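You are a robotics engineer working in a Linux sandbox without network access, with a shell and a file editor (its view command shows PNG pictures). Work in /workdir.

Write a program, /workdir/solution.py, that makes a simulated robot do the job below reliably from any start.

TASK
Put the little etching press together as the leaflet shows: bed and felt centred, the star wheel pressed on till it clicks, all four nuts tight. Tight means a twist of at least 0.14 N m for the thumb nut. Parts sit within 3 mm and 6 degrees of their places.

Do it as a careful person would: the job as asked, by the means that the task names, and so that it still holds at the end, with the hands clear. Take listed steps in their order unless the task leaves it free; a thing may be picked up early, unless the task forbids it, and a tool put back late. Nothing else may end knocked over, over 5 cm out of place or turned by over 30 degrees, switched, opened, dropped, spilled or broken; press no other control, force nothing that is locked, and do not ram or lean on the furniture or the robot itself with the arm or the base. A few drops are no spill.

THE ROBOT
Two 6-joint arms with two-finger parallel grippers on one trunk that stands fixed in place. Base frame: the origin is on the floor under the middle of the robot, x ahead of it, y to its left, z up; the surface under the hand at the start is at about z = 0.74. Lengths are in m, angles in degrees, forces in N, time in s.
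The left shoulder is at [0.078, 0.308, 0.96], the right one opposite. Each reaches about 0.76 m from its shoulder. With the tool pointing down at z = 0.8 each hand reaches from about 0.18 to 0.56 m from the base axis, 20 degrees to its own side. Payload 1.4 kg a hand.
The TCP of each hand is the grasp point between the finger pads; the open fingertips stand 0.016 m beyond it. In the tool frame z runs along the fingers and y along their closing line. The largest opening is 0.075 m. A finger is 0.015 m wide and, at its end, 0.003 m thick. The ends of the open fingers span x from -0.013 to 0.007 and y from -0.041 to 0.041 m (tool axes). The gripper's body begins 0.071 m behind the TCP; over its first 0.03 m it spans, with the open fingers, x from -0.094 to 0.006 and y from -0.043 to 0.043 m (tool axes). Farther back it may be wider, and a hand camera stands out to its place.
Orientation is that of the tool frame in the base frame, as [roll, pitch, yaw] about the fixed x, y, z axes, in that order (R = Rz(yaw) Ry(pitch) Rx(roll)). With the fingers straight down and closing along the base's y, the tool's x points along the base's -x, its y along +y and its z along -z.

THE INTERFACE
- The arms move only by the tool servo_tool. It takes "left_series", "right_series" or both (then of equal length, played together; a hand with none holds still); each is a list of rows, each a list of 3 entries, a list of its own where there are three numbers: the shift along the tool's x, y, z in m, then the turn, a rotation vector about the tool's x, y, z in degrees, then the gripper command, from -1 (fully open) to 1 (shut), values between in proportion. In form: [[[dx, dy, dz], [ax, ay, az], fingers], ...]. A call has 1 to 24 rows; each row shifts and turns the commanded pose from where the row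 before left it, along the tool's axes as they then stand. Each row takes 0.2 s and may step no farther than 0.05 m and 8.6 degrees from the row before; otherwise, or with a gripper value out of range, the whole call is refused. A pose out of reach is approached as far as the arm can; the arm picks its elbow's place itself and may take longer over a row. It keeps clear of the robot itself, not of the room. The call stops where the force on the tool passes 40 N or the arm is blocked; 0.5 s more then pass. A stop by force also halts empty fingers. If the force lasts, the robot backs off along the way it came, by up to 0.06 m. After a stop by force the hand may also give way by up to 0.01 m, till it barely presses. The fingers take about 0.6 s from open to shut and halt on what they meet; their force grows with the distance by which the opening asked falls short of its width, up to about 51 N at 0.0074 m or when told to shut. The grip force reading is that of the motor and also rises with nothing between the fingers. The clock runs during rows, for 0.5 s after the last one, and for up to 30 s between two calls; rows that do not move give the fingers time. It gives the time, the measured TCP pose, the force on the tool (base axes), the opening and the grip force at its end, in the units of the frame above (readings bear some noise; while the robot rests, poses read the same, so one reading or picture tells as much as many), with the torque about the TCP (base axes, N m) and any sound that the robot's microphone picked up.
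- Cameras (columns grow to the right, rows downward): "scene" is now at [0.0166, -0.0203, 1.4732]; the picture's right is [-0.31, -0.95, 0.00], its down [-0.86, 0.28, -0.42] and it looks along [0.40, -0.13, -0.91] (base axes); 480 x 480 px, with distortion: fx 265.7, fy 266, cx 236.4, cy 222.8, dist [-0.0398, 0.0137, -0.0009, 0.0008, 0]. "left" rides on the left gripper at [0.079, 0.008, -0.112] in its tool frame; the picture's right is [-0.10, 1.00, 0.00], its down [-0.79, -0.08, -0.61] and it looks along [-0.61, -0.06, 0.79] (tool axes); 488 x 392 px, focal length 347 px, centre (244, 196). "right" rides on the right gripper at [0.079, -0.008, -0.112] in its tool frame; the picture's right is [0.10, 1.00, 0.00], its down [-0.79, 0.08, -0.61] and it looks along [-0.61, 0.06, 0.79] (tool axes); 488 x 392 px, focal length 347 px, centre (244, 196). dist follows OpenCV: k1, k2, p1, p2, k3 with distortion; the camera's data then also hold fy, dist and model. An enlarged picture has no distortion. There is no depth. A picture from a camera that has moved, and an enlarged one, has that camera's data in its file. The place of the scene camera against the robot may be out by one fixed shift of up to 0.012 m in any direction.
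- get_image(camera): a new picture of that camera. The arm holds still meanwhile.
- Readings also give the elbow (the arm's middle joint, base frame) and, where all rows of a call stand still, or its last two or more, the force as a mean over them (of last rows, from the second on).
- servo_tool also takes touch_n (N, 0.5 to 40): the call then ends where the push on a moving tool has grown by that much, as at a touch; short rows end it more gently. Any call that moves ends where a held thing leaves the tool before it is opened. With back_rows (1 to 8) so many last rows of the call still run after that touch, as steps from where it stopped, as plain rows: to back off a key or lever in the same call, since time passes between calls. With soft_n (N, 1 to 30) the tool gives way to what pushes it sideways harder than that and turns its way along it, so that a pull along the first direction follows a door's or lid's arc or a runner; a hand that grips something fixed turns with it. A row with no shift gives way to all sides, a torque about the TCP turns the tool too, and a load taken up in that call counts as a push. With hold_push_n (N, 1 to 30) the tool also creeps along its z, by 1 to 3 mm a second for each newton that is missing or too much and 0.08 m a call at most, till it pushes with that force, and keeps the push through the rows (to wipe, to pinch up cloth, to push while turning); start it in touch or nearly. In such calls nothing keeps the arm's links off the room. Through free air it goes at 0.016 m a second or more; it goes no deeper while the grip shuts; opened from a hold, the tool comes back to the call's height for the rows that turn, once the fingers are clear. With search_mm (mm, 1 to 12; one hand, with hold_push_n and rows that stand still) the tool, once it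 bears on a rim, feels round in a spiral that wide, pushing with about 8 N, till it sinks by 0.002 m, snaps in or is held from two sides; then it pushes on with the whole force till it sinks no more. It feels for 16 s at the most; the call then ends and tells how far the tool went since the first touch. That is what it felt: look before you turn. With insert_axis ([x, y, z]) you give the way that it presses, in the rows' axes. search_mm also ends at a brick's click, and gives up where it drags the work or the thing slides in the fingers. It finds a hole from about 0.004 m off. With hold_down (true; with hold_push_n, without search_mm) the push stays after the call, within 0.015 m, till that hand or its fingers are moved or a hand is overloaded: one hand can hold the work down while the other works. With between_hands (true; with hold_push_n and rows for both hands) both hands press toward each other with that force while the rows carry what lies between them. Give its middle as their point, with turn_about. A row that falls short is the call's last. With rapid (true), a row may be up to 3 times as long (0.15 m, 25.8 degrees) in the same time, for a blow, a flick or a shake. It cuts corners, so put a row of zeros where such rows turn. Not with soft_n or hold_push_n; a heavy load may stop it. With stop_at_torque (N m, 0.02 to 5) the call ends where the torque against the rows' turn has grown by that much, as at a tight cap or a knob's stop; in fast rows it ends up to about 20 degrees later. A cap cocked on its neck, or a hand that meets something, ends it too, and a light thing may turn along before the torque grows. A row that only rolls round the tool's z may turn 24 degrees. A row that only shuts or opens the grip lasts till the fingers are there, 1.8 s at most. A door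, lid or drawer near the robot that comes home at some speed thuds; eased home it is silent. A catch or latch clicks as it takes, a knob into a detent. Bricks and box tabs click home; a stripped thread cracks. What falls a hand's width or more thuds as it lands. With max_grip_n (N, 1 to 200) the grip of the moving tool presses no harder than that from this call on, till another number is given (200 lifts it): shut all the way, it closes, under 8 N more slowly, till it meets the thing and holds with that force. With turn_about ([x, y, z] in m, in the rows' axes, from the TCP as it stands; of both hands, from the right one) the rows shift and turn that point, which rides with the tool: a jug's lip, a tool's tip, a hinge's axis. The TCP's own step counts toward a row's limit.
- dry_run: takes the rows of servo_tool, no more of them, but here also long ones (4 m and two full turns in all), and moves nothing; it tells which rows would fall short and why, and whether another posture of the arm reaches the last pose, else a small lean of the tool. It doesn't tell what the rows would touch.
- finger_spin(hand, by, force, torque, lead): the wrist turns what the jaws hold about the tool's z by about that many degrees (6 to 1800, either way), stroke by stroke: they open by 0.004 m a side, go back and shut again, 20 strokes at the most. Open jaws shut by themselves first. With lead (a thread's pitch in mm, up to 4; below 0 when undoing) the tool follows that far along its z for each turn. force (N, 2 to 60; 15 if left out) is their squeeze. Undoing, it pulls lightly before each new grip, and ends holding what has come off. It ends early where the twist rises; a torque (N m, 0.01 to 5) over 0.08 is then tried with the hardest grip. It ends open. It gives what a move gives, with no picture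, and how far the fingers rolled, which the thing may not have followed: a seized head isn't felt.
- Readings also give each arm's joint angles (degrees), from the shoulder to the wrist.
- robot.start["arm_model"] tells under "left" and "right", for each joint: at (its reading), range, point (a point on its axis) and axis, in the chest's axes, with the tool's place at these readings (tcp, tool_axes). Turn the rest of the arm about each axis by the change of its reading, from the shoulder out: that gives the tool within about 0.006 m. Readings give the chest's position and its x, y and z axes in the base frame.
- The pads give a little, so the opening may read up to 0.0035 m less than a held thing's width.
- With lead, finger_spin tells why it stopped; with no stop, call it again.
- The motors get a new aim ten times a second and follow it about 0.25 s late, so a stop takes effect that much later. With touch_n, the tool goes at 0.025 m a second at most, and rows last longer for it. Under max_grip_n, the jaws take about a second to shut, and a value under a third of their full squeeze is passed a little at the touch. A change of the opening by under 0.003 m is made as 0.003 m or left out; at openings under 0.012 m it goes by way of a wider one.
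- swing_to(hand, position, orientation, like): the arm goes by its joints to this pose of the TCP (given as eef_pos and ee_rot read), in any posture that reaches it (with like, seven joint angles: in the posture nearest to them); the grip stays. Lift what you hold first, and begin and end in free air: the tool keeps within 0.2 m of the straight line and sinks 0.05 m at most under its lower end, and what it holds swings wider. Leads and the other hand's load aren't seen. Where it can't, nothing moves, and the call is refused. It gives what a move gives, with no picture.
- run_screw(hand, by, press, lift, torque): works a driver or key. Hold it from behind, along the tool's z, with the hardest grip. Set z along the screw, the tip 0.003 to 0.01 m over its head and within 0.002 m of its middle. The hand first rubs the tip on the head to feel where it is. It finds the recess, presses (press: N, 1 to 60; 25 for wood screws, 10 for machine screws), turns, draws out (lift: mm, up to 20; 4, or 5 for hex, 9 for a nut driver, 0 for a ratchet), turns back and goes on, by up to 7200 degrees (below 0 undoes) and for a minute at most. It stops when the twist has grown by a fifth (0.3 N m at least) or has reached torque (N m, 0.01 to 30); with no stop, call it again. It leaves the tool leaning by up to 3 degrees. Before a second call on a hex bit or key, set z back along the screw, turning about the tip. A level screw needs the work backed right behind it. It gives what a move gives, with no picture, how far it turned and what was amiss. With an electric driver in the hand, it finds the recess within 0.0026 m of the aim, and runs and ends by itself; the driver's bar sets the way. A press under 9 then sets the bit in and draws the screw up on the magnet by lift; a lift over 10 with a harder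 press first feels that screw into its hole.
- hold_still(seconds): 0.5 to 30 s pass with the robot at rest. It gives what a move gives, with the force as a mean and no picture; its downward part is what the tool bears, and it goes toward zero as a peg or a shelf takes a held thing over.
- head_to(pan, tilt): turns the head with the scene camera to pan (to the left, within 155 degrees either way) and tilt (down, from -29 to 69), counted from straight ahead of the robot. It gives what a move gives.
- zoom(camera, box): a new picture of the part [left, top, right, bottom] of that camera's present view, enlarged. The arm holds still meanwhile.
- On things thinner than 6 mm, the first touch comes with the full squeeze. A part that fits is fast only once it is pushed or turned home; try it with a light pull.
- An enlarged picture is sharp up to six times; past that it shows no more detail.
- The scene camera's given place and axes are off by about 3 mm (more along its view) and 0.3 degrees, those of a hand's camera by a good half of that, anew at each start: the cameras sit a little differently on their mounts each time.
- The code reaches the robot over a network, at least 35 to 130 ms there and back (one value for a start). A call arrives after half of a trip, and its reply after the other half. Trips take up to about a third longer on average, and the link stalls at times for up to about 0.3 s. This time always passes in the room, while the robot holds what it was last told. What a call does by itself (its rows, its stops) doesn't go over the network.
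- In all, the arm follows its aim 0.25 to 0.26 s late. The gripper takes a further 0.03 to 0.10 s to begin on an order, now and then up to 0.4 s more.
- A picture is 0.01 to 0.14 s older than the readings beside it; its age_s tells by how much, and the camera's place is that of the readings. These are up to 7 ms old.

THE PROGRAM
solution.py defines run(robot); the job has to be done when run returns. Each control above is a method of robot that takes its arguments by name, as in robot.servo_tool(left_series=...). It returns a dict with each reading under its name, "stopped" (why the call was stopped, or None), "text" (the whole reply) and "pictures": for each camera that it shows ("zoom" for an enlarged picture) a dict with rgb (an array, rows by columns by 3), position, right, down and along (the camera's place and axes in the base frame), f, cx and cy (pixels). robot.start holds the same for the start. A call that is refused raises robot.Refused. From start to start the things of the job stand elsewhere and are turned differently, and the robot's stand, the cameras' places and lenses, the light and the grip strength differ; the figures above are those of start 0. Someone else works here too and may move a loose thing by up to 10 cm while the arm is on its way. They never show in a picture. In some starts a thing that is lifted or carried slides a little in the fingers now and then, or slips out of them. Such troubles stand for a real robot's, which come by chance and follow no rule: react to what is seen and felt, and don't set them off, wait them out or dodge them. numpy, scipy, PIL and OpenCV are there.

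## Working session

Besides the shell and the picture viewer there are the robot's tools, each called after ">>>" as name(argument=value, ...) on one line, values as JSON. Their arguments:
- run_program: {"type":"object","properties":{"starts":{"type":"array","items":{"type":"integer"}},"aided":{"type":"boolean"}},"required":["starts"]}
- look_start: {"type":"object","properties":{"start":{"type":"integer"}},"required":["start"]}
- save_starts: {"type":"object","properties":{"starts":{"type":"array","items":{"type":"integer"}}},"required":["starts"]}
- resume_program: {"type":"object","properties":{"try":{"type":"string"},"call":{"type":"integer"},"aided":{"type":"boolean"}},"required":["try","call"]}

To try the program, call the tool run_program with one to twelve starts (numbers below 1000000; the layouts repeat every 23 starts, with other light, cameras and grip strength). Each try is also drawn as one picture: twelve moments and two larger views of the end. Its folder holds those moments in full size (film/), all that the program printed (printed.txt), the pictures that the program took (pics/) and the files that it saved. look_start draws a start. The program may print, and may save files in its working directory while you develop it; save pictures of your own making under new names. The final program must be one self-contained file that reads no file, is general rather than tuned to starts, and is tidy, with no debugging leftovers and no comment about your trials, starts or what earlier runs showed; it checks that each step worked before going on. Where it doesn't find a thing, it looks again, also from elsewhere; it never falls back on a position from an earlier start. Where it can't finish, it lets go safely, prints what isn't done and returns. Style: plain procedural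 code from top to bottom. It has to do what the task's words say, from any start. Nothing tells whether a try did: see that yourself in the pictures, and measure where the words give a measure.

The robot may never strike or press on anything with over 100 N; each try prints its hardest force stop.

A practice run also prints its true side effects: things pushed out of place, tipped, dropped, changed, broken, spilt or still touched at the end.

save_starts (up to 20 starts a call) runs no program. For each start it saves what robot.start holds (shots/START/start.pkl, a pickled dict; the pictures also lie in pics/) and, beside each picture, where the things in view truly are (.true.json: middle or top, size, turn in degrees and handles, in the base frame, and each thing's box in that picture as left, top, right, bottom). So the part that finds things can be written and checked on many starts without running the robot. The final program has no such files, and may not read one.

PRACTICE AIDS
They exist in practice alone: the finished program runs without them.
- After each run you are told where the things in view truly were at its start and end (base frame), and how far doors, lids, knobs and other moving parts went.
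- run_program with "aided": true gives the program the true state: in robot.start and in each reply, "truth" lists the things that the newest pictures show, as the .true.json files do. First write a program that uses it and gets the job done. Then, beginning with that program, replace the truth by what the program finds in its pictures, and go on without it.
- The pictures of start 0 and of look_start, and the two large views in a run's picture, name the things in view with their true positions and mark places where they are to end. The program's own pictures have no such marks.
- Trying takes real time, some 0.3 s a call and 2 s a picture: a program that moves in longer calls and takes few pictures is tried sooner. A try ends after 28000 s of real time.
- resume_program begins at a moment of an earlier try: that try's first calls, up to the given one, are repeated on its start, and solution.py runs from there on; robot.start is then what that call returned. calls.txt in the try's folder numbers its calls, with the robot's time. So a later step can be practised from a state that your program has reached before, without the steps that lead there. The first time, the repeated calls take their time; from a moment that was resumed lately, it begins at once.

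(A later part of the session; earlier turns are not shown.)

>>> run_program(starts=[28,29,31,32,35,38])

```text
start 28: the program ran to its end; ended at 3339 s after 1718 calls; force stops 0; side effects: none; picture: runs/044_start28/film.png
truly, at the start (base frame, m): press base middle [0.474, -0.121, 0.817], turned 30.0 degrees; side cheek middle [0.555, 0.22, 0.805], turned -90.0 degrees; pressure block middle [0.395, 0.25, 0.763], turned -90.0 degrees; bridge bar middle [0.475, 0.22, 0.762], turned -90.0 degrees; guide roller middle [0.4, 0.13, 0.756], turned -90.0 degrees; side cheek middle [0.555, 0.11, 0.805], turned -90.0 degrees; pressure block middle [0.282, 0.232, 0.754], turned -176.0 degrees; bridge bar middle [0.475, 0.11, 0.762], turned -90.0 degrees; guide roller middle [0.4, 0.078, 0.756], turned -90.0 degrees; long drive roller middle [0.365, -0.275, 0.764], turned -90.0 degrees; black top roller middle [0.377, -0.337, 0.764], turned -90.0 degrees; press bed middle [0.549, -0.354, 0.762], turned -90.0 degrees; press felt middle [0.467, -0.385, 0.759], turned -90.0 degrees; star wheel middle [0.357, -0.425, 0.765], turned -45.0 degrees; thumb nut middle [0.411, 0.168, 0.756], turned -72.0 degrees; thumb nut middle [0.345, 0.204, 0.756], turned 159.0 degrees
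truly, at the end (base frame, m): press base middle [0.357, -0.064, 0.817], turned 17.0 degrees; side cheek middle [0.346, -0.027, 0.812], turned -163.0 degrees; pressure block middle [0.346, -0.027, 0.862], turned 17.0 degrees; bridge bar middle [0.368, -0.101, 0.881], turned 17.0 degrees; guide roller middle [0.432, -0.042, 0.806], turned -163.0 degrees; side cheek middle [0.369, -0.1, 0.812], turned -163.0 degrees; pressure block middle [0.369, -0.101, 0.862], turned 17.0 degrees; bridge bar middle [0.345, -0.027, 0.881], turned 16.0 degrees; guide roller middle [0.283, -0.085, 0.806], turned -163.0 degrees; long drive roller middle [0.361, -0.073, 0.798], turned 17.0 degrees; black top roller middle [0.358, -0.064, 0.842], turned 17.0 degrees; press bed middle [0.357, -0.063, 0.818], turned -163.0 degrees; press felt middle [0.355, -0.063, 0.825], turned 17.0 degrees; star wheel middle [0.379, -0.133, 0.798], turned -163.0 degrees; thumb nut middle [0.395, -0.092, 0.895], turned -159.0 degrees; thumb nut middle [0.373, -0.019, 0.895], turned 47.0 degrees
73
[1708 t3315] stroke 3 - 14.0 [0.   0.   0.16] [-3.3 -1.8 -0.1] open 22.5 [ 0.8  0.7 -0.7  0.2 -0.3  1.3] h 1.73
[1709 t3316] stroke 3 - 21.0 [0.01 0.05 0.4 ] [-2.3 -2.8 -0.7] open 22.5 [ 0.6  1.1 -0.6 -0.1  0.1  2.7] h 1.73
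[1712 t3320]    slide right miss [-1.3 -1.   2.8 -0.3  0.3  0.1] F [-0.2  0.1 -1.8]
[1712 t3320] checkpoint screw
[1715 t3328]    see scene base True 0.77 n647 s1.5 [-1.7 -0.3  3.7 -0.1 -0.  -0.1] 
[1715 t3328]    see scene cheek True 0.79 n103 s0.8 [ 2.6 -0.8 -5.6 -0.  -0.  -0.1] 
[1715 t3328]    see scene cheek True 0.78 n221 s1.7 [-0.4  0.2  0.4  0.   0.2 -0.1] 
[1715 t3328]    see scene bridge True 0.81 n117 s1.3 [-1.   0.4  2.6  0.   0.2  0.1] 
[1715 t3328]    see scene bridge True 0.57 n205 s1.9 [-13.3   0.1  25.1   0.   -0.   -0.2] 
[1715 t3328]    see scene felt True 0.80 n186 s2.2 [-2.   0.6  4.5  0.5 -0.4  0.5] 
[1715 t3328]    see scene drive False 0.00 n0  
[1715 t3328]    see scene bed True 0.80 n258 s3.6 [ 2.4  0.1 -2.9  1.2 -0.4  0.1] 
[1715 t3328] measure True bed miss [ 0.4 -0.2  0.7 -0.4  0.6  0. ] in hand  
[1717 t3334]    see right base True 0.72 n565 s2.2 [-0.8 -2.2 -0.2 -0.2  0.1  0.2] 
[1717 t3334]    see right cheek True 0.79 n388 s1.9 [-0.   0.3 -0.5 -0.  -0.2 -0.1] 
[1717 t3334]    see right cheek True 0.82 n60 s1.1 [-0.   1.5 -0.9 -0.  -0.1  0. ] 
[1717 t3334]    see right bridge True 0.81 n125 s1.6 [-0.2  0.5 -0.2  0.1  0.2 -0.1] 
[1717 t3334]    see right bridge False 0.49 n71 s2.4 [-0.2 -0.4  0.8  0.2 -0.4  0.1] 
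[1717 t3334]    see right felt True 0.82 n153 s1.4 [-0.4  0.2  0.5 -0.   0.  -0.4] 
[1717 t3334]    see right drive False 0.53 n17 s1.7 [ 0.2 -0.3  0.7 -0.1 -0.   0.1] 
[1717 t3334]    see right bed True 0.82 n217 s2.4 [-0.   1.1 -0.6 -0.3 -0.  -0.4] 
[1717 t3334] measure True bed miss [ 0.6 -0.5  0.3 -0.3  0.5  0.4] in hand  
[1718 t3339] centre [[-0.6, 0.5, 0.0], [-2.0, 0.8, 0.0]]
[1718 t3339] checkpoint trouble?
The press is put together.
[1718 t3339] checkpoint end
[1718 t3339] END [('cheek', [-0.7, 1.0, -0.2]), ('cheek', [-0.7, -0.3, -0.2]), ('bed', [0.6, -0.5, 0.3]), ('bridge', [0.5, 0.6, 0.6]), ('bridge', [2.2, -1.5, -7.4]), ('felt', [1.5, -0.8, 0.5]), ('guide', [0.0, 0.8, 0.0]), ('guide', [-0.0, -1.1, 0.0]), ('drive', [-0.5, -2.7, 1.7]), ('top', [-0.0, 1.3, 0.0]), ('wheel', [0.1, 0.0, -1.1]), ('block', [0.6, -0.3, 0.5]), ('block', [0.2, -0.1, 0.8]), ('nut', [0.5, 0.4, -1.4]), ('nut', [0.4, -0.3, -2.0]), ('nut', [-0.4, 0.2, -1.7]), ('nut', [0.3, -0.1, -2.3])]
[1718 t3339] cpu 338 rss 691

start 29: the program ran to its end; ended at 4428 s after 2268 calls; force stops 0; side effects: none; picture: runs/044_start29/film.png
truly, at the start (base frame, m): press base middle [0.538, -0.057, 0.817], turned -84.0 degrees; side cheek middle [0.655, 0.27, 0.805], turned -90.0 degrees; pressure block middle [0.533, 0.282, 0.763], turned -109.0 degrees; bridge bar middle [0.575, 0.27, 0.762], turned -90.0 degrees; guide roller middle [0.5, 0.18, 0.756], turned -90.0 degrees; side cheek middle [0.655, 0.16, 0.805], turned -90.0 degrees; pressure block middle [0.53, 0.242, 0.763], turned 127.0 degrees; bridge bar middle [0.429, 0.145, 0.754], turned 97.0 degrees; guide roller middle [0.5, 0.128, 0.756], turned -90.0 degrees; long drive roller middle [0.468, -0.236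, 0.764], turned -90.0 degrees; black top roller middle [0.48, -0.298, 0.764], turned -90.0 degrees; press bed middle [0.652, -0.315, 0.762], turned -90.0 degrees; press felt middle [0.57, -0.345, 0.759], turned -90.0 degrees; star wheel middle [0.419, -0.397, 0.765], turned 168.0 degrees; thumb nut middle [0.482, 0.344, 0.75], turned 70.0 degrees; thumb nut middle [0.532, 0.344, 0.749], turned -46.0 degrees
truly, at the end (base frame, m): press base middle [0.451, -0.043, 0.817], turned -105.0 degrees; side cheek middle [0.489, -0.054, 0.812], turned -105.0 degrees; pressure block middle [0.415, -0.032, 0.862], turned 75.0 degrees; bridge bar middle [0.414, -0.032, 0.881], turned -105.0 degrees; guide roller middle [0.473, 0.032, 0.806], turned -105.0 degrees; side cheek middle [0.414, -0.033, 0.812], turned -105.0 degrees; pressure block middle [0.489, -0.053, 0.862], turned 75.0 degrees; bridge bar middle [0.488, -0.053, 0.881], turned -105.0 degrees; guide roller middle [0.432, -0.118, 0.806], turned -105.0 degrees; long drive roller middle [0.442, -0.04, 0.798], turned -106.0 degrees; black top roller middle [0.453, -0.044, 0.842], turned -106.0 degrees; press bed middle [0.454, -0.042, 0.818], turned -105.0 degrees; press felt middle [0.454, -0.043, 0.825], turned -105.0 degrees; star wheel middle [0.381, -0.023, 0.798], turned -106.0 degrees; thumb nut middle [0.495, -0.026, 0.901], turned -101.0 degrees; thumb nut middle [0.419, 0.312, 0.756], turned -148.0 degrees
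76]    slide left miss [-0.3  0.4 -0.8  0.2  0.  -0. ] F [-1.   0.8  1.7]
[2245 t4377] grip nut left True cost 196.6 open 22.5 hold [ -0.  -1. -13.   0.   0.  75.] lean 1 
[2246 t4379]    slide left miss [-0.6 -0.3  4.3 -0.1  0.1 -0.1] F [ 0.5  0.4 -2.7]
[2247 t4379]    see left nut True 0.76 n254 s0.7 [ 0.6  0.6 -0.1 -0.  -0.  -0.2] 
[2249 t4382]    see left nut True 0.69 n254 s0.3 [-0.   0.2 -0.3 -0.  -0.1  0. ] 
[2250 t4384]    slide left miss [ 0.4 -0.8  0.3 -0.3  0.1 -0.1] F [-0.8  0.5  1.1]
[2251 t4386]    slide left miss [-0.3  0.9 -2.8  0.3  0.1 -0.1] F [-3.4  1.5 10.8]
[2254 t4389]    slide left miss [-0.3  0.2  2.9  0.  -0.1  0. ] F [ 0.2  0.9 -3.5]
[2255 t4389]    see left nut True 0.73 n303 s0.3 [ 0.1  0.2 -0.   0.5  0.2 -0.1] 
[2255 t4389] put_down [432. 304. 756. 180.   0.   0.] 
[2255 t4389] set_aside True nut [ 433.  303.  756. -179.    0.    0.] cpu8
[2255 t4389] checkpoint nut
[2255 t4389] set_aside False nut [ 433.  303.  756. -179.    0.    0.] cpu7
[2259 t4410]    see left nut True 0.77 n306 s0.5 [-0.6  0.6 -0.1 -0.3  0.1 -0.2] 
[2260 t4411]    slide left miss [-0.8  0.8  2.3  0.2  0.1  0. ] F [2.3 0.3 0.1]
[2261 t4413] arrive [-1.   0.5  0.1 -0.1 -0.1  0.1] 
[2262 t4413]    see left nut True 0.75 n308 s0.7 [-0.1  0.4  0.  -0.1  0.1  0.2] 
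[2263 t4416] arrive [ 1.1  0.3 -0.3 -0.   0.1 -0.1] 
[2264 t4418] arrive [ 0.6 -0.   0.6 -0.1 -0.2  0.2] 
[2265 t4420]    slide left miss [-0.7 -0.1  0.2 -0.1  0.3  0.1] F [ 0.1  0.2 -0.1]
[2266 t4421] grip nut left True cost 196.5 open 22.5 hold [   0.    1.  -13.   -0.   -0. -105.] lean 0 
[2267 t4423]   STOP servo_tool stopped in row 7 (left hand): the held thing left the tool
[2267 t4423] TROUBLE the nut slipped out of the left hand ['slide', 'slide', 'servo', 'lose_load']
Trouble: the nut slipped out of the left hand
[2267 t4423] checkpoint trouble?
Not done: a nut is not in its place; a nut is not tight; a nut is not tight; a nut is not tight; a nut is not tight
[2268 t4428] checkpoint end
[2268 t4428] END [('cheek', [-0.0, -1.5, 0.0]), ('cheek', [-0.0, -0.2, 0.5]), ('bed', [0.0, -2.2, 1.1]), ('bridge', [-0.0, -0.6, 0.4]), ('bridge', [-0.5, 0.7, -0.3]), ('felt', [-0.7, -1.6, 0.6]), ('guide', [0.0, -0.4, 0.0]), ('guide', [-0.0, -0.4, 0.0]), ('drive', [-0.2, 0.5, -1.4]), ('top', [-0.2, 1.3, 0.0]), ('wheel', [0.0, 0.2, 1.4]), ('block', [0.5, -0.7, -0.1]), ('block', [0.4, -0.5, 1.3]), ('nut', [-0.2, -0.3, -6.5]), ('nut', [0.5, -0.6, -6.3]), ('nut', [-0.7, 0.9, -7.5])]
[2268 t4428] cpu 1307 rss 561

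start 31: the program ran to its end; ended at 3148 s after 1639 calls; force stops 0; side effects: none; picture: runs/044_start31/film.png
truly, at the start (base frame, m): press base middle [0.531, -0.079, 0.817], turned -10.0 degrees; side cheek middle [0.655, 0.27, 0.805], turned -90.0 degrees; pressure block middle [0.528, 0.291, 0.763], turned 86.0 degrees; bridge bar middle [0.575, 0.27, 0.762], turned -90.0 degrees; guide roller middle [0.5, 0.18, 0.756], turned -90.0 degrees; side cheek middle [0.655, 0.16, 0.805], turned -90.0 degrees; pressure block middle [0.414, 0.256, 0.763], turned -27.0 degrees; bridge bar middle [0.575, 0.16, 0.762], turned -90.0 degrees; guide roller middle [0.5, 0.128, 0.756], turned -90.0 degrees; long drive roller middle [0.451, -0.228, 0.764], turned -89.0 degrees; black top roller middle [0.464, -0.289, 0.764], turned -89.0 degrees; press bed middle [0.636, -0.303, 0.762], turned -89.0 degrees; press felt middle [0.555, -0.335, 0.759], turned -89.0 degrees; star wheel middle [0.446, -0.377, 0.765], turned -44.0 degrees; thumb nut middle [0.436, 0.33, 0.756], turned -161.0 degrees; thumb nut middle [0.4, 0.169, 0.756], turned -70.0 degrees
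truly, at the end (base frame, m): press base middle [0.444, 0.024, 0.817], turned 0.0 degrees; side cheek middle [0.445, 0.063, 0.812], turned 180.0 degrees; pressure block middle [0.444, 0.063, 0.862], turned 180.0 degrees; bridge bar middle [0.443, 0.061, 0.881], turned 0.0 degrees; guide roller middle [0.522, 0.024, 0.806], turned 180.0 degrees; side cheek middle [0.444, -0.014, 0.812], turned 180.0 degrees; pressure block middle [0.444, -0.014, 0.862], turned 0.0 degrees; bridge bar middle [0.443, -0.014, 0.881], turned -1.0 degrees; guide roller middle [0.366, 0.025, 0.806], turned 180.0 degrees; long drive roller middle [0.444, 0.014, 0.798], turned -1.0 degrees; black top roller middle [0.445, 0.024, 0.842], turned 0.0 degrees; press bed middle [0.445, 0.025, 0.818], turned -1.0 degrees; press felt middle [0.445, 0.025, 0.825], turned 180.0 degrees; star wheel middle [0.444, -0.049, 0.798], turned 179.0 degrees; thumb nut middle [0.472, -0.014, 0.895], turned 85.0 degrees; thumb nut middle [0.416, 0.062, 0.895], turned -135.0 degrees
 [ 0.02 -0.02  0.17] [ 3.2 -2.5 -0.3] open 22.5 [ 1.6 -0.1  1.3 -0.  -0.5  1.3] h 2.00
[1628 t3118] stroke 3 - 21.0 [-0.01  0.02  0.36] [ 3.5 -4.2 -0.2] open 22.5 [ 2.4 -0.5  1.3 -0.4 -0.4  2.7] h 2.00
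[1631 t3122]    slide left miss [-2.8  2.1 -2.9  0.5  0.8  0.2] F [-4.9  3.4 -1.1]
[1631 t3122] checkpoint screw
[1634 t3132]    see scene base True 0.79 n530 s1.9 [-2.6 -0.8  4.6  0.   0.1 -0.1] 
[1634 t3132]    see scene cheek True 0.79 n132 s2.0 [-7.6 -1.6 11.7 -0.2  0.2  0.9] 
[1634 t3132]    see scene cheek True 0.82 n173 s3.7 [-2.3  0.9  3.6 -0.2 -0.1 -0.8] 
[1634 t3132]    see scene bridge True 0.81 n84 s1.4 [ 3.6  0.4 -5.   0.3  0.2 -0.1] 
[1634 t3132]    see scene bridge True 0.75 n111 s3.0 [-17.6   0.1  27.6  -0.   -0.5  -0.5] 
[1634 t3132]    see scene felt True 0.83 n241 s1.0 [ 1.3  1.  -2.1  0.1 -0.1 -0.7] 
[1634 t3132]    see scene drive False 0.75 n24 s1.4 [ 2.6  0.1 -5.4  0.1  0.  -0.2] 
[1634 t3132]    see scene bed True 0.81 n283 s4.3 [  9.    1.1 -15.1   0.   -1.3  -0. ] 
[1634 t3132] measure True bed miss [-0.5 -1.2  0.2 -0.1  1.9  0.4] in hand  
[1637 t3140]    see left base True 0.75 n561 s3.0 [-0.7  0.7 -1.1  0.3 -0.  -0.5] 
[1637 t3140]    see left cheek True 0.75 n229 s2.1 [ 0.5 -0.5 -1.   0.1 -0.1 -0. ] 
[1637 t3140]    see left cheek True 0.84 n44 s1.4 [-0.  -1.5 -1.9  0.  -0.   0. ] 
[1637 t3140]    see left bridge True 0.81 n153 s1.8 [-0.1 -1.2 -1.2 -0.1 -0.2 -0.2] 
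[1637 t3140]    see left bridge True 0.77 n95 s1.5 [-0.8 -0.1  0.1 -1.9 -0.6 -1.6] 
[1637 t3140]    see left felt True 0.86 n136 s1.8 [ 0.4 -0.5 -0.4  0.1  0.4  0.4] 
[1637 t3140]    see left drive True 0.77 n47 s1.1 [0.  1.1 1.2 0.1 0.  0. ] 
[1637 t3140]    see left bed True 0.83 n233 s3.2 [ 0.3 -1.6 -1.1 -0.1  0.8  0.2] 
[1637 t3140] measure True bed miss [-0.8 -0.2  0.2 -0.1  1.1 -0.1] in hand  
[1639 t3148] centre [[0.8, 0.2, 0.0], [0.9, 0.3, 0.0]]
[1639 t3148] checkpoint trouble?
The press is put together.
[1639 t3148] checkpoint end
[1639 t3148] END [('cheek', [-0.2, -0.6, 0.0]), ('cheek', [-0.6, 0.9, -0.1]), ('bed', [-0.8, -0.2, 0.2]), ('bridge', [0.7, 0.3, 0.5]), ('bridge', [1.0, -0.1, -0.1]), ('felt', [-0.1, -0.3, 0.3]), ('guide', [-0.0, -1.2, 0.0]), ('guide', [0.0, 0.1, 0.0]), ('drive', [-0.6, 1.0, 1.6]), ('top', [0.3, 1.3, 0.0]), ('wheel', [1.6, -0.1, -1.5]), ('block', [-0.3, -0.0, -0.2]), ('block', [-1.1, 0.2, -0.1]), ('nut', [0.3, -0.0, -1.4]), ('nut', [0.2, 0.2, -2.0]), ('nut', [0.6, 0.1, -1.7]), ('nut', [0.3, -0.3, -1.3])]
[1639 t3148] cpu 233 rss 484

start 32: the program ran to its end; ended at 1092 s after 520 calls; force stops 0; side effects: none; picture: runs/044_start32/film.png
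truly, at the start (base frame, m): press base middle [0.553, 0.027, 0.817], turned 90.0 degrees; side cheek middle [0.655, 0.37, 0.805], turned -90.0 degrees; pressure block middle [0.495, 0.4, 0.763], turned -90.0 degrees; bridge bar middle [0.546, 0.41, 0.754], turned 111.0 degrees; guide roller middle [0.5, 0.28, 0.756], turned -90.0 degrees; side cheek middle [0.655, 0.26, 0.805], turned -90.0 degrees; pressure block middle [0.457, 0.42, 0.763], turned 176.0 degrees; bridge bar middle [0.575, 0.26, 0.762], turned -90.0 degrees; guide roller middle [0.5, 0.228, 0.756], turned -90.0 degrees; long drive roller middle [0.468, -0.136, 0.764], turned -90.0 degrees; black top roller middle [0.48, -0.198, 0.764], turned -90.0 degrees; press bed middle [0.652, -0.215, 0.762], turned -90.0 degrees; press felt middle [0.57, -0.245, 0.759], turned -90.0 degrees; star wheel middle [0.46, -0.285, 0.765], turned -45.0 degrees; thumb nut middle [0.5, 0.335, 0.756], turned -105.0 degrees; thumb nut middle [0.383, 0.24, 0.751], turned -161.0 degrees
truly, at the end (base frame, m): press base middle [0.451, 0.075, 0.817], turned 18.0 degrees; side cheek middle [0.44, 0.111, 0.812], turned -162.0 degrees; pressure block middle [0.495, 0.4, 0.763], turned -90.0 degrees; bridge bar middle [0.546, 0.41, 0.754], turned 111.0 degrees; guide roller middle [0.5, 0.28, 0.756], turned -90.0 degrees; side cheek middle [0.655, 0.26, 0.805], turned -90.0 degrees; pressure block middle [0.457, 0.42, 0.763], turned 176.0 degrees; bridge bar middle [0.575, 0.26, 0.762], turned -90.0 degrees; guide roller middle [0.5, 0.228, 0.756], turned -90.0 degrees; long drive roller middle [0.468, -0.136, 0.764], turned -90.0 degrees; black top roller middle [0.48, -0.198, 0.764], turned -90.0 degrees; press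 bed middle [0.652, -0.215, 0.762], turned -90.0 degrees; press felt middle [0.57, -0.245, 0.759], turned -90.0 degrees; star wheel middle [0.46, -0.285, 0.765], turned -45.0 degrees; thumb nut middle [0.5, 0.335, 0.756], turned -105.0 degrees; thumb nut middle [0.382, 0.24, 0.751], turned -160.0 degrees
ouble: no way to take the cheek
[501 t986] checkpoint trouble?
[505 t986] follow_base False [462.  60. 744.   0.   0.  15.] 
[505 t986]    see scene bed True 0.85 n64 s0.8 [-0.7 -0.1  0.7  0.   0.   0. ] 
[505 t986]    see scene felt True 0.84 n74 s0.6 [ 2.6 -1.6 -3.8  0.  -0.   0. ] 
[505 t986]    see scene wheel True 0.72 n187 s0.6 [-0.4  0.2  0.6  0.  -0.1 -0.1] 
[520 t986] follow_base False [462.  60. 744.   0.   0.  15.] 
[520 t986]    see scene bed True 0.84 n326 s0.5 [-2.6  1.2  3.   0.   0.1  0. ] 
[520 t986]    see scene bridge True 0.85 n144 s0.4 [ 1.5  0.8 -1.9  0.1  0.   0. ] 
[520 t986]    see scene bridge True 0.86 n150 s0.8 [-1.6 -1.2  1.9  0.2 -0.1  0. ] 
[520 t986]    see scene felt True 0.84 n253 s0.6 [ 2.  -1.  -2.7 -0.1  0.1 -0.1] 
[520 t986]    see scene guide False 0.86 n10 s0.6 [ 0.5  0.1 -1.  -0.  -0.   0. ] 
[520 t986]    see scene guide False 0.00 n0  
[520 t986]    see scene drive True 0.77 n170 s1.2 [ 5.4 -1.8 -8.7 -0.  -0.2 -0. ] 
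[520 t986]    see scene top True 0.78 n135 s1.3 [  8.1  -4.1 -13.1  -0.   -0.3   0. ] 
[520 t986]    see scene wheel True 0.69 n253 s0.8 [-1.4  1.   1.9 -0.   0.1 -0.1] 
[520 t986]    see scene block True 0.79 n116 s0.7 [ 4.6  4.  -7.7  0.1 -0.1  0.3] 
[520 t986]    see scene block True 0.80 n114 s1.0 [  6.6   5.1 -10.    0.1  -0.5   0.1] 
[520 t986]    see scene nut True 0.82 n66 s0.3 [-3.8 -2.6  7.2 -0.1  0.   0.2] 
[520 t986]    see scene nut True 0.83 n63 s0.2 [-4.5 -3.   6.9  0.   0.  -0. ] 
[520 t986]    see scene nut True 0.83 n67 s0.3 [-1.2 -0.7  2.6 -0.1  0.   0.2] 
[520 t986]    see scene nut True 0.84 n63 s0.3 [-2.3 -2.3  3.5 -0.  -0.2  0. ] 
[520 t986] register cheek q0.63 [ 746. -525.  804.  -16. -112.   52.] 
[520 t986] set_aside False cheek [ 746. -525.  804.  -16. -112.   52.] 
[520 t986] set_aside False cheek [ 746. -525.  804.  -16. -112.   52.] 
[520 t986] TROUBLE no way to take the cheek ['advance', 'advance', 'fetch', 'get_at']
Trouble: no way to take the cheek
[520 t986] checkpoint trouble?
Not done: a cheek is not in its place; a guide is not in its place; a drive is not in its place; a wheel is not in its place; a bed is not in its place; a felt is not in its place; a top is not in its place; a block is not in its place; a bridge is not in its place; a nut is not in its place; the wheel has not clicked; a nut is not tight; a nut is not tight; a nut is not tight; a nut is not tight
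[520 t986] checkpoint end
[520 t986] END [('cheek', [-0.5, 0.3, 0.4])]
[520 t986] cpu 259 rss 636

start 35: the program ran to its end; ended at 601 s after 322 calls; force stops 0; side effects: none; picture: runs/044_start35/film.png
truly, at the start (base frame, m): press base middle [0.456, -0.107, 0.817], turned -142.0 degrees; side cheek middle [0.555, 0.22, 0.805], turned -90.0 degrees; pressure block middle [0.375, 0.274, 0.763], turned 28.0 degrees; bridge bar middle [0.475, 0.22, 0.762], turned -90.0 degrees; guide roller middle [0.4, 0.13, 0.756], turned -90.0 degrees; side cheek middle [0.555, 0.11, 0.805], turned -90.0 degrees; pressure block middle [0.395, 0.19, 0.763], turned -90.0 degrees; bridge bar middle [0.284, 0.159, 0.753], turned -177.0 degrees; guide roller middle [0.4, 0.078, 0.756], turned -90.0 degrees; long drive roller middle [0.366, -0.282, 0.764], turned -91.0 degrees; black top roller middle [0.376, -0.344, 0.764], turned -91.0 degrees; press bed middle [0.547, -0.365, 0.762], turned -91.0 degrees; press felt middle [0.464, -0.394, 0.759], turned -91.0 degrees; star wheel middle [0.319, -0.434, 0.765], turned 94.0 degrees; thumb nut middle [0.438, 0.17, 0.756], turned 129.0 degrees; thumb nut middle [0.304, 0.265, 0.756], turned -98.0 degrees
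truly, at the end (base frame, m): press base middle [0.358, -0.089, 0.817], turned -163.0 degrees; side cheek middle [0.37, -0.126, 0.812], turned -163.0 degrees; pressure block middle [0.375, 0.273, 0.763], turned 28.0 degrees; bridge bar middle [0.475, 0.219, 0.762], turned -90.0 degrees; guide roller middle [0.284, -0.113, 0.806], turned -163.0 degrees; side cheek middle [0.347, -0.052, 0.812], turned -163.0 degrees; pressure block middle [0.395, 0.189, 0.763], turned -90.0 degrees; bridge bar middle [0.283, 0.158, 0.753], turned -177.0 degrees; guide roller middle [0.432, -0.067, 0.806], turned 17.0 degrees; long drive roller middle [0.355, -0.08, 0.798], turned -163.0 degrees; black top roller middle [0.376, -0.344, 0.764], turned -91.0 degrees; press bed middle [0.547, -0.365, 0.762], turned -91.0 degrees; press felt middle [0.464, -0.394, 0.759], turned -91.0 degrees; star wheel middle [0.336, -0.019, 0.797], turned -118.0 degrees; thumb nut middle [0.437, 0.169, 0.756], turned 129.0 degrees; thumb nut middle [0.304, 0.265, 0.756], turned -98.0 degrees
 see right cheek False 0.00 n0  
[318 t587]    see right cheek True 0.82 n350 s3.5 [ 0.8  0.1 -0.9 -0.1 -0.1 -0.3] 
[318 t587]    see right drive False 0.83 n24 s1.7 [-0.7  0.2  0.4 -0.  -0.   0.1] 
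[318 t587]    see right wheel True 0.78 n439 s0.9 [-0.4  0.7 -0.6 -0.6  0.2  0.7] 
[319 t587]    see scene base True 0.66 n371 s2.2 [ 0.6  0.2 -0.5 -0.1 -0.1  0.3] 
[319 t587]    see scene cheek True 0.77 n238 s1.7 [ 1.6 -0.9 -2.4  0.1  0.  -0.1] 
[319 t587]    see scene cheek True 0.54 n149 s1.0 [ 3.1 -0.1 -6.5  0.  -0.  -0.1] 
[319 t587]    see scene drive True 0.74 n38 s1.8 [-5.   0.6  9.2  0.   0.  -0.1] 
[319 t587]    see scene wheel False 0.21 n33 s0.8 [ 3.5  0.1 -8.2 -0.   0.   0.1] 
[319 t587] measure True wheel miss [-0.9  0.8  0.3 -0.6  0.  -0.7] in hand  
[319 t587] release 0 [('wheel', array([-0.9,  0.8,  0.3, -0.6,  0. , -0.7]))] 
[319 t587] checkpoint wheel
[319 t587] TROUBLE the wheel does not click ['attempt', 'attempt', 'f', 'mount']
Trouble: the wheel does not click
[319 t587] checkpoint trouble?
[320 t590]   TEXT servo_tool stops so far: 5
[320 t590]    slide right miss [-0.2 -0.7 -0.5 -0.3  0.  -0.1] F [ 0.6  0.5 -2. ]
[321 t596]   TEXT servo_tool stops so far: 5
[322 t601]   TEXT servo_tool stops so far: 5
[322 t601] TROUBLE the wheel does not click ['attempt', 'attempt', 'f', 'mount']
Trouble: the wheel does not click
[322 t601] checkpoint trouble?
[322 t601] TROUBLE the wheel does not click ['attempt', 'attempt', 'f', 'mount']
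Trouble: the wheel does not click
[322 t601] checkpoint trouble?
[322 t601] TROUBLE the wheel does not click ['attempt', 'attempt', 'f', 'mount']
Trouble: the wheel does not click
[322 t601] checkpoint trouble?
[322 t601] TROUBLE the wheel does not click ['attempt', 'attempt', 'f', 'mount']
Trouble: the wheel does not click
[322 t601] checkpoint trouble?
[322 t601] TROUBLE the wheel does not click ['attempt', 'attempt', 'f', 'mount']
Trouble: the wheel does not click
[322 t601] checkpoint trouble?
Not done: a bed is not in its place; a felt is not in its place; a top is not in its place; a block is not in its place; a bridge is not in its place; a nut is not in its place; the wheel has not clicked; a nut is not tight; a nut is not tight; a nut is not tight; a nut is not tight
[322 t601] checkpoint end
[322 t601] END [('cheek', [0.6, -0.2, 0.1]), ('cheek', [0.4, 0.1, 0.0]), ('guide', [-0.0, -0.6, 0.0]), ('guide', [0.0, -0.1, 0.0]), ('drive', [-0.4, -0.2, -0.0]), ('wheel', [-0.9, 0.8, 0.3])]
[322 t601] cpu 75 rss 530

start 38: the program ran to its end; ended at 861 s after 509 calls; force stops 0; side effects: none; picture: runs/044_start38/film.png
truly, at the start (base frame, m): press base middle [0.577, 0.012, 0.817], turned -169.0 degrees; side cheek middle [0.655, 0.37, 0.805], turned -90.0 degrees; pressure block middle [0.544, 0.411, 0.763], turned -125.0 degrees; bridge bar middle [0.528, 0.352, 0.754], turned 12.0 degrees; guide roller middle [0.5, 0.28, 0.756], turned -90.0 degrees; side cheek middle [0.655, 0.26, 0.805], turned -90.0 degrees; pressure block middle [0.453, 0.348, 0.763], turned 179.0 degrees; bridge bar middle [0.575, 0.26, 0.762], turned -90.0 degrees; guide roller middle [0.5, 0.228, 0.756], turned -90.0 degrees; long drive roller middle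 [0.468, -0.136, 0.764], turned -90.0 degrees; black top roller middle [0.48, -0.198, 0.764], turned -90.0 degrees; press bed middle [0.652, -0.215, 0.762], turned -90.0 degrees; press felt middle [0.57, -0.245, 0.759], turned -90.0 degrees; star wheel middle [0.411, -0.319, 0.765], turned 48.0 degrees; thumb nut middle [0.415, 0.431, 0.756], turned 36.0 degrees; thumb nut middle [0.418, 0.344, 0.756], turned -90.0 degrees
truly, at the end (base frame, m): press base middle [0.464, 0.057, 0.817], turned -75.0 degrees; side cheek middle [0.426, 0.047, 0.812], turned -75.0 degrees; pressure block middle [0.543, 0.411, 0.763], turned -125.0 degrees; bridge bar middle [0.527, 0.352, 0.754], turned 12.0 degrees; guide roller middle [0.442, 0.132, 0.806], turned -74.0 degrees; side cheek middle [0.501, 0.067, 0.812], turned -75.0 degrees; pressure block middle [0.452, 0.348, 0.763], turned 180.0 degrees; bridge bar middle [0.574, 0.26, 0.762], turned -90.0 degrees; guide roller middle [0.485, -0.018, 0.806], turned -75.0 degrees; long drive roller middle [0.453, 0.054, 0.798], turned 105.0 degrees; black top roller middle [0.48, -0.198, 0.764], turned -90.0 degrees; press bed middle [0.652, -0.215, 0.762], turned -90.0 degrees; press felt middle [0.57, -0.245, 0.759], turned -90.0 degrees; star wheel middle [0.392, 0.038, 0.798], turned -75.0 degrees; thumb nut middle [0.414, 0.431, 0.756], turned 36.0 degrees; thumb nut middle [0.417, 0.344, 0.756], turned -90.0 degrees
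see scene top True 0.72 n133 s1.3 [ 12.9  -6.9 -21.5  -0.   -0.1  -0.2] 
[501 t819]    see scene wheel True 0.72 n237 s0.1 [ 0.5  0.  -0.9 -0.   0.1 -0.1] 
[501 t819] set_aside False wheel [414.  22. 797.  79. -56. -66.] cpu4
[501 t819] set_aside False wheel [414.  22. 797.  79. -56. -66.] cpu4
[501 t819] TROUBLE no way to take the wheel ['advance', 'advance', 'fetch', 'get_at']
Trouble: no way to take the wheel
[501 t819] checkpoint trouble?
[505 t819] follow_base False [466.  44. 744.  -0.   0. -68.] 
[505 t819]    see scene bed True 0.85 n220 s1.1 [-13.5   5.7  16.5   0.1  -0.3   0.1] 
[505 t819]    see scene bridge True 0.79 n80 s2.3 [-0.6  0.1 -1.   0.  -0.   0.1] 
[505 t819]    see scene felt True 0.74 n248 s1.3 [ 2.  -0.9 -3.3 -0.2  0.2 -0.1] 
[505 t819]    see scene top True 0.72 n132 s1.3 [ 12.6  -6.7 -21.2  -0.   -0.1  -0.2] 
[505 t819]    see scene wheel True 0.72 n237 s0.2 [ 1.6  0.1 -3.2 -0.   0.1  0.1] 
[505 t819] set_aside False wheel [413.  22. 799.  79. -56. -66.] cpu4
[505 t819] set_aside False wheel [413.  22. 799.  79. -56. -66.] cpu4
[505 t819] TROUBLE no way to take the wheel ['advance', 'advance', 'fetch', 'get_at']
Trouble: no way to take the wheel
[505 t819] checkpoint trouble?
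[509 t819] follow_base False [466.  44. 744.  -0.   0. -68.] 
[509 t819]    see scene bed True 0.85 n218 s1.0 [-13.8   5.8  16.6   0.   -0.    0. ] 
[509 t819]    see scene bridge True 0.79 n80 s1.9 [-1.1 -0.1 -0.   0.  -0.   0.1] 
[509 t819]    see scene felt True 0.76 n247 s1.3 [ 2.2 -1.1 -3.6 -0.2  0.2 -0.1] 
[509 t819]    see scene top True 0.72 n133 s1.1 [ 11.8  -6.2 -19.9  -0.   -0.1   0. ] 
[509 t819]    see scene wheel True 0.72 n236 s0.1 [ 0.4  0.  -0.8 -0.1  0.  -0. ] 
[509 t819] set_aside False wheel [414.  22. 798.  15. -89.   3.] cpu4
[509 t819] set_aside False wheel [414.  22. 798.  15. -89.   3.] cpu3
[509 t819] TROUBLE no way to take the wheel ['advance', 'advance', 'fetch', 'get_at']
Trouble: no way to take the wheel
[509 t819] checkpoint trouble?
Not done: a wheel is not in its place; a bed is not in its place; a felt is not in its place; a top is not in its place; a block is not in its place; a bridge is not in its place; a nut is not in its place; a nut is not tight; a nut is not tight; a nut is not tight; a nut is not tight
[509 t819] checkpoint end
[509 t819] END [('cheek', [-0.4, -1.0, 0.4]), ('cheek', [-0.6, -1.5, 0.6]), ('guide', [0.0, 0.3, -0.0]), ('guide', [0.0, 0.4, -0.0]), ('drive', [-0.4, -0.1, 0.0])]
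[509 t819] cpu 147 rss 396
```

```bash
cd /workdir; ls; wc -l src/*; cat S.sh L.sh; ls runs | tail -20
```

```text
L.sh
S.sh
build.py
dev
ed.py
lint.py
mon.sh
mont.py
pics
runs
shots
solution.py
src
src_033
src_037
src_038
src_040
src_041
src_044
start0
   214 src/10_geometry.py
   116 src/20_parts.py
    66 src/30_arm.py
   185 src/40_filter.py
   262 src/50_vision.py
   379 src/55_find.py
   337 src/60_motion.py
   204 src/65_survey.py
   257 src/70_grasp.py
   205 src/72_stance.py
   315 src/75_skills.py
   155 src/80_base.py
   300 src/85_seat.py
   223 src/87_fasten.py
   107 src/88_centre.py
    74 src/90_job.py
  3399 total
#!/bin/bash
# compact story of a run
grep -E "^\[" runs/$1_start$2/printed.txt | grep -vE "^\S+ \S+    (slide|see)|\] (measure|arrive|checkpoint|line_up|stroke|together|press |register|END)|stops so far|STOP servo_tool stopped in row [0-9]+ \(\w+ hand\): (touch|the torque)|${3:-XXXX}" | sed -E 's/\[\x27.*\x27\]$//; s/array//; s/servo_tool //; s/ +/ /g' | cut -c1-${W:-130}
#!/bin/bash
# L.sh run start [pattern-to-drop]
grep -vE "^\S+ \S+    (slide|see)|^  |^Traceback|^<run_path>|${3:-XXXX}" runs/$1_start$2/printed.txt | cut -c1-${W:-165}
042_start44
042_start60
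042_start66
042_start72
042_start85
042_start88
043_start25
043_start27
044_start28
044_start29
044_start31
044_start32
044_start35
044_start38
900_start10
900_start103
900_start116
900_start14
900_start16
900_start4
```

```bash
cd /workdir; cat src/90*
```

```text
# ---------------------------------------------------------------- the job

def free_hands():
    """Put down what the hands hold, and take them out of the way."""
    for arm in world.arms:
        if room_along(arm, true_joints(arm)[None])[0] < 12:
            withdraw(arm)
        if arm.load:
            stow(arm)
        park(arm)


def attempt(step, *arguments, tries=6):
    """Run a step, and after each trouble free the hands and run it again; False if it never gets through."""
    for count in range(tries):
        try:
            if count:
                free_hands()
            step(*arguments)
            return True
        except Exception as trouble:
            print('Trouble:', trouble)
    return False


def set_down(arm):
    """Lower a load that finds no better place until it bears on something, and leave it there."""
    feel_toward(arm, lifted(arm.tool, TABLE - apply(where(arm.load), arm.load.shape.corners)[:, 2].min()), 4)
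    let_go(arm, None)
    withdraw(arm)


def undone():
    """What is not done, in words."""
    left = [f'a {kind} is not in its place' for kind in SEATS if open_seats(kind)]
    left += ['the wheel has not clicked'] * (not world.clicked)
    left += [f'the {kind} is not in the middle' for kind, off in zip(LAYERS, off_centre()) if norm(off) > 3]
    return left + ['a nut is not tight' for nut in parts_of('nut') if not nut.tight]


def assemble():
    """Mount the parts in the leaflet's order; False if one does not get to its place."""
    for kind in SEATS:
        if not attempt(mount, kind):
            return False
        if kind == 'felt':
            attempt(centre_felt, tries=2)
    return True


def fasten():
    """Bring the nuts down in stages, so that the bridges stay level, and tighten each of them twice over."""
    for level in (3.0, 1.7, 0.4, None, None):
        for number in range(len(RODS)):
            attempt(screw, number, level)
        if level and level > 1:
            attempt(centre_bed, 1.5, tries=2)
    attempt(watch_bed, tries=2)


def run(robot):
    wake(robot)
    list_parts()
    if attempt(get_ready, tries=3):
        attempt(place_base, tries=4)
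        if assemble():
            fasten()
    if not attempt(free_hands, tries=3):
        for arm in world.arms:
            if arm.load:
                attempt(set_down, arm, tries=1)
    print('Not done: ' + '; '.join(undone()) if undone() else 'The press is put together.')
```

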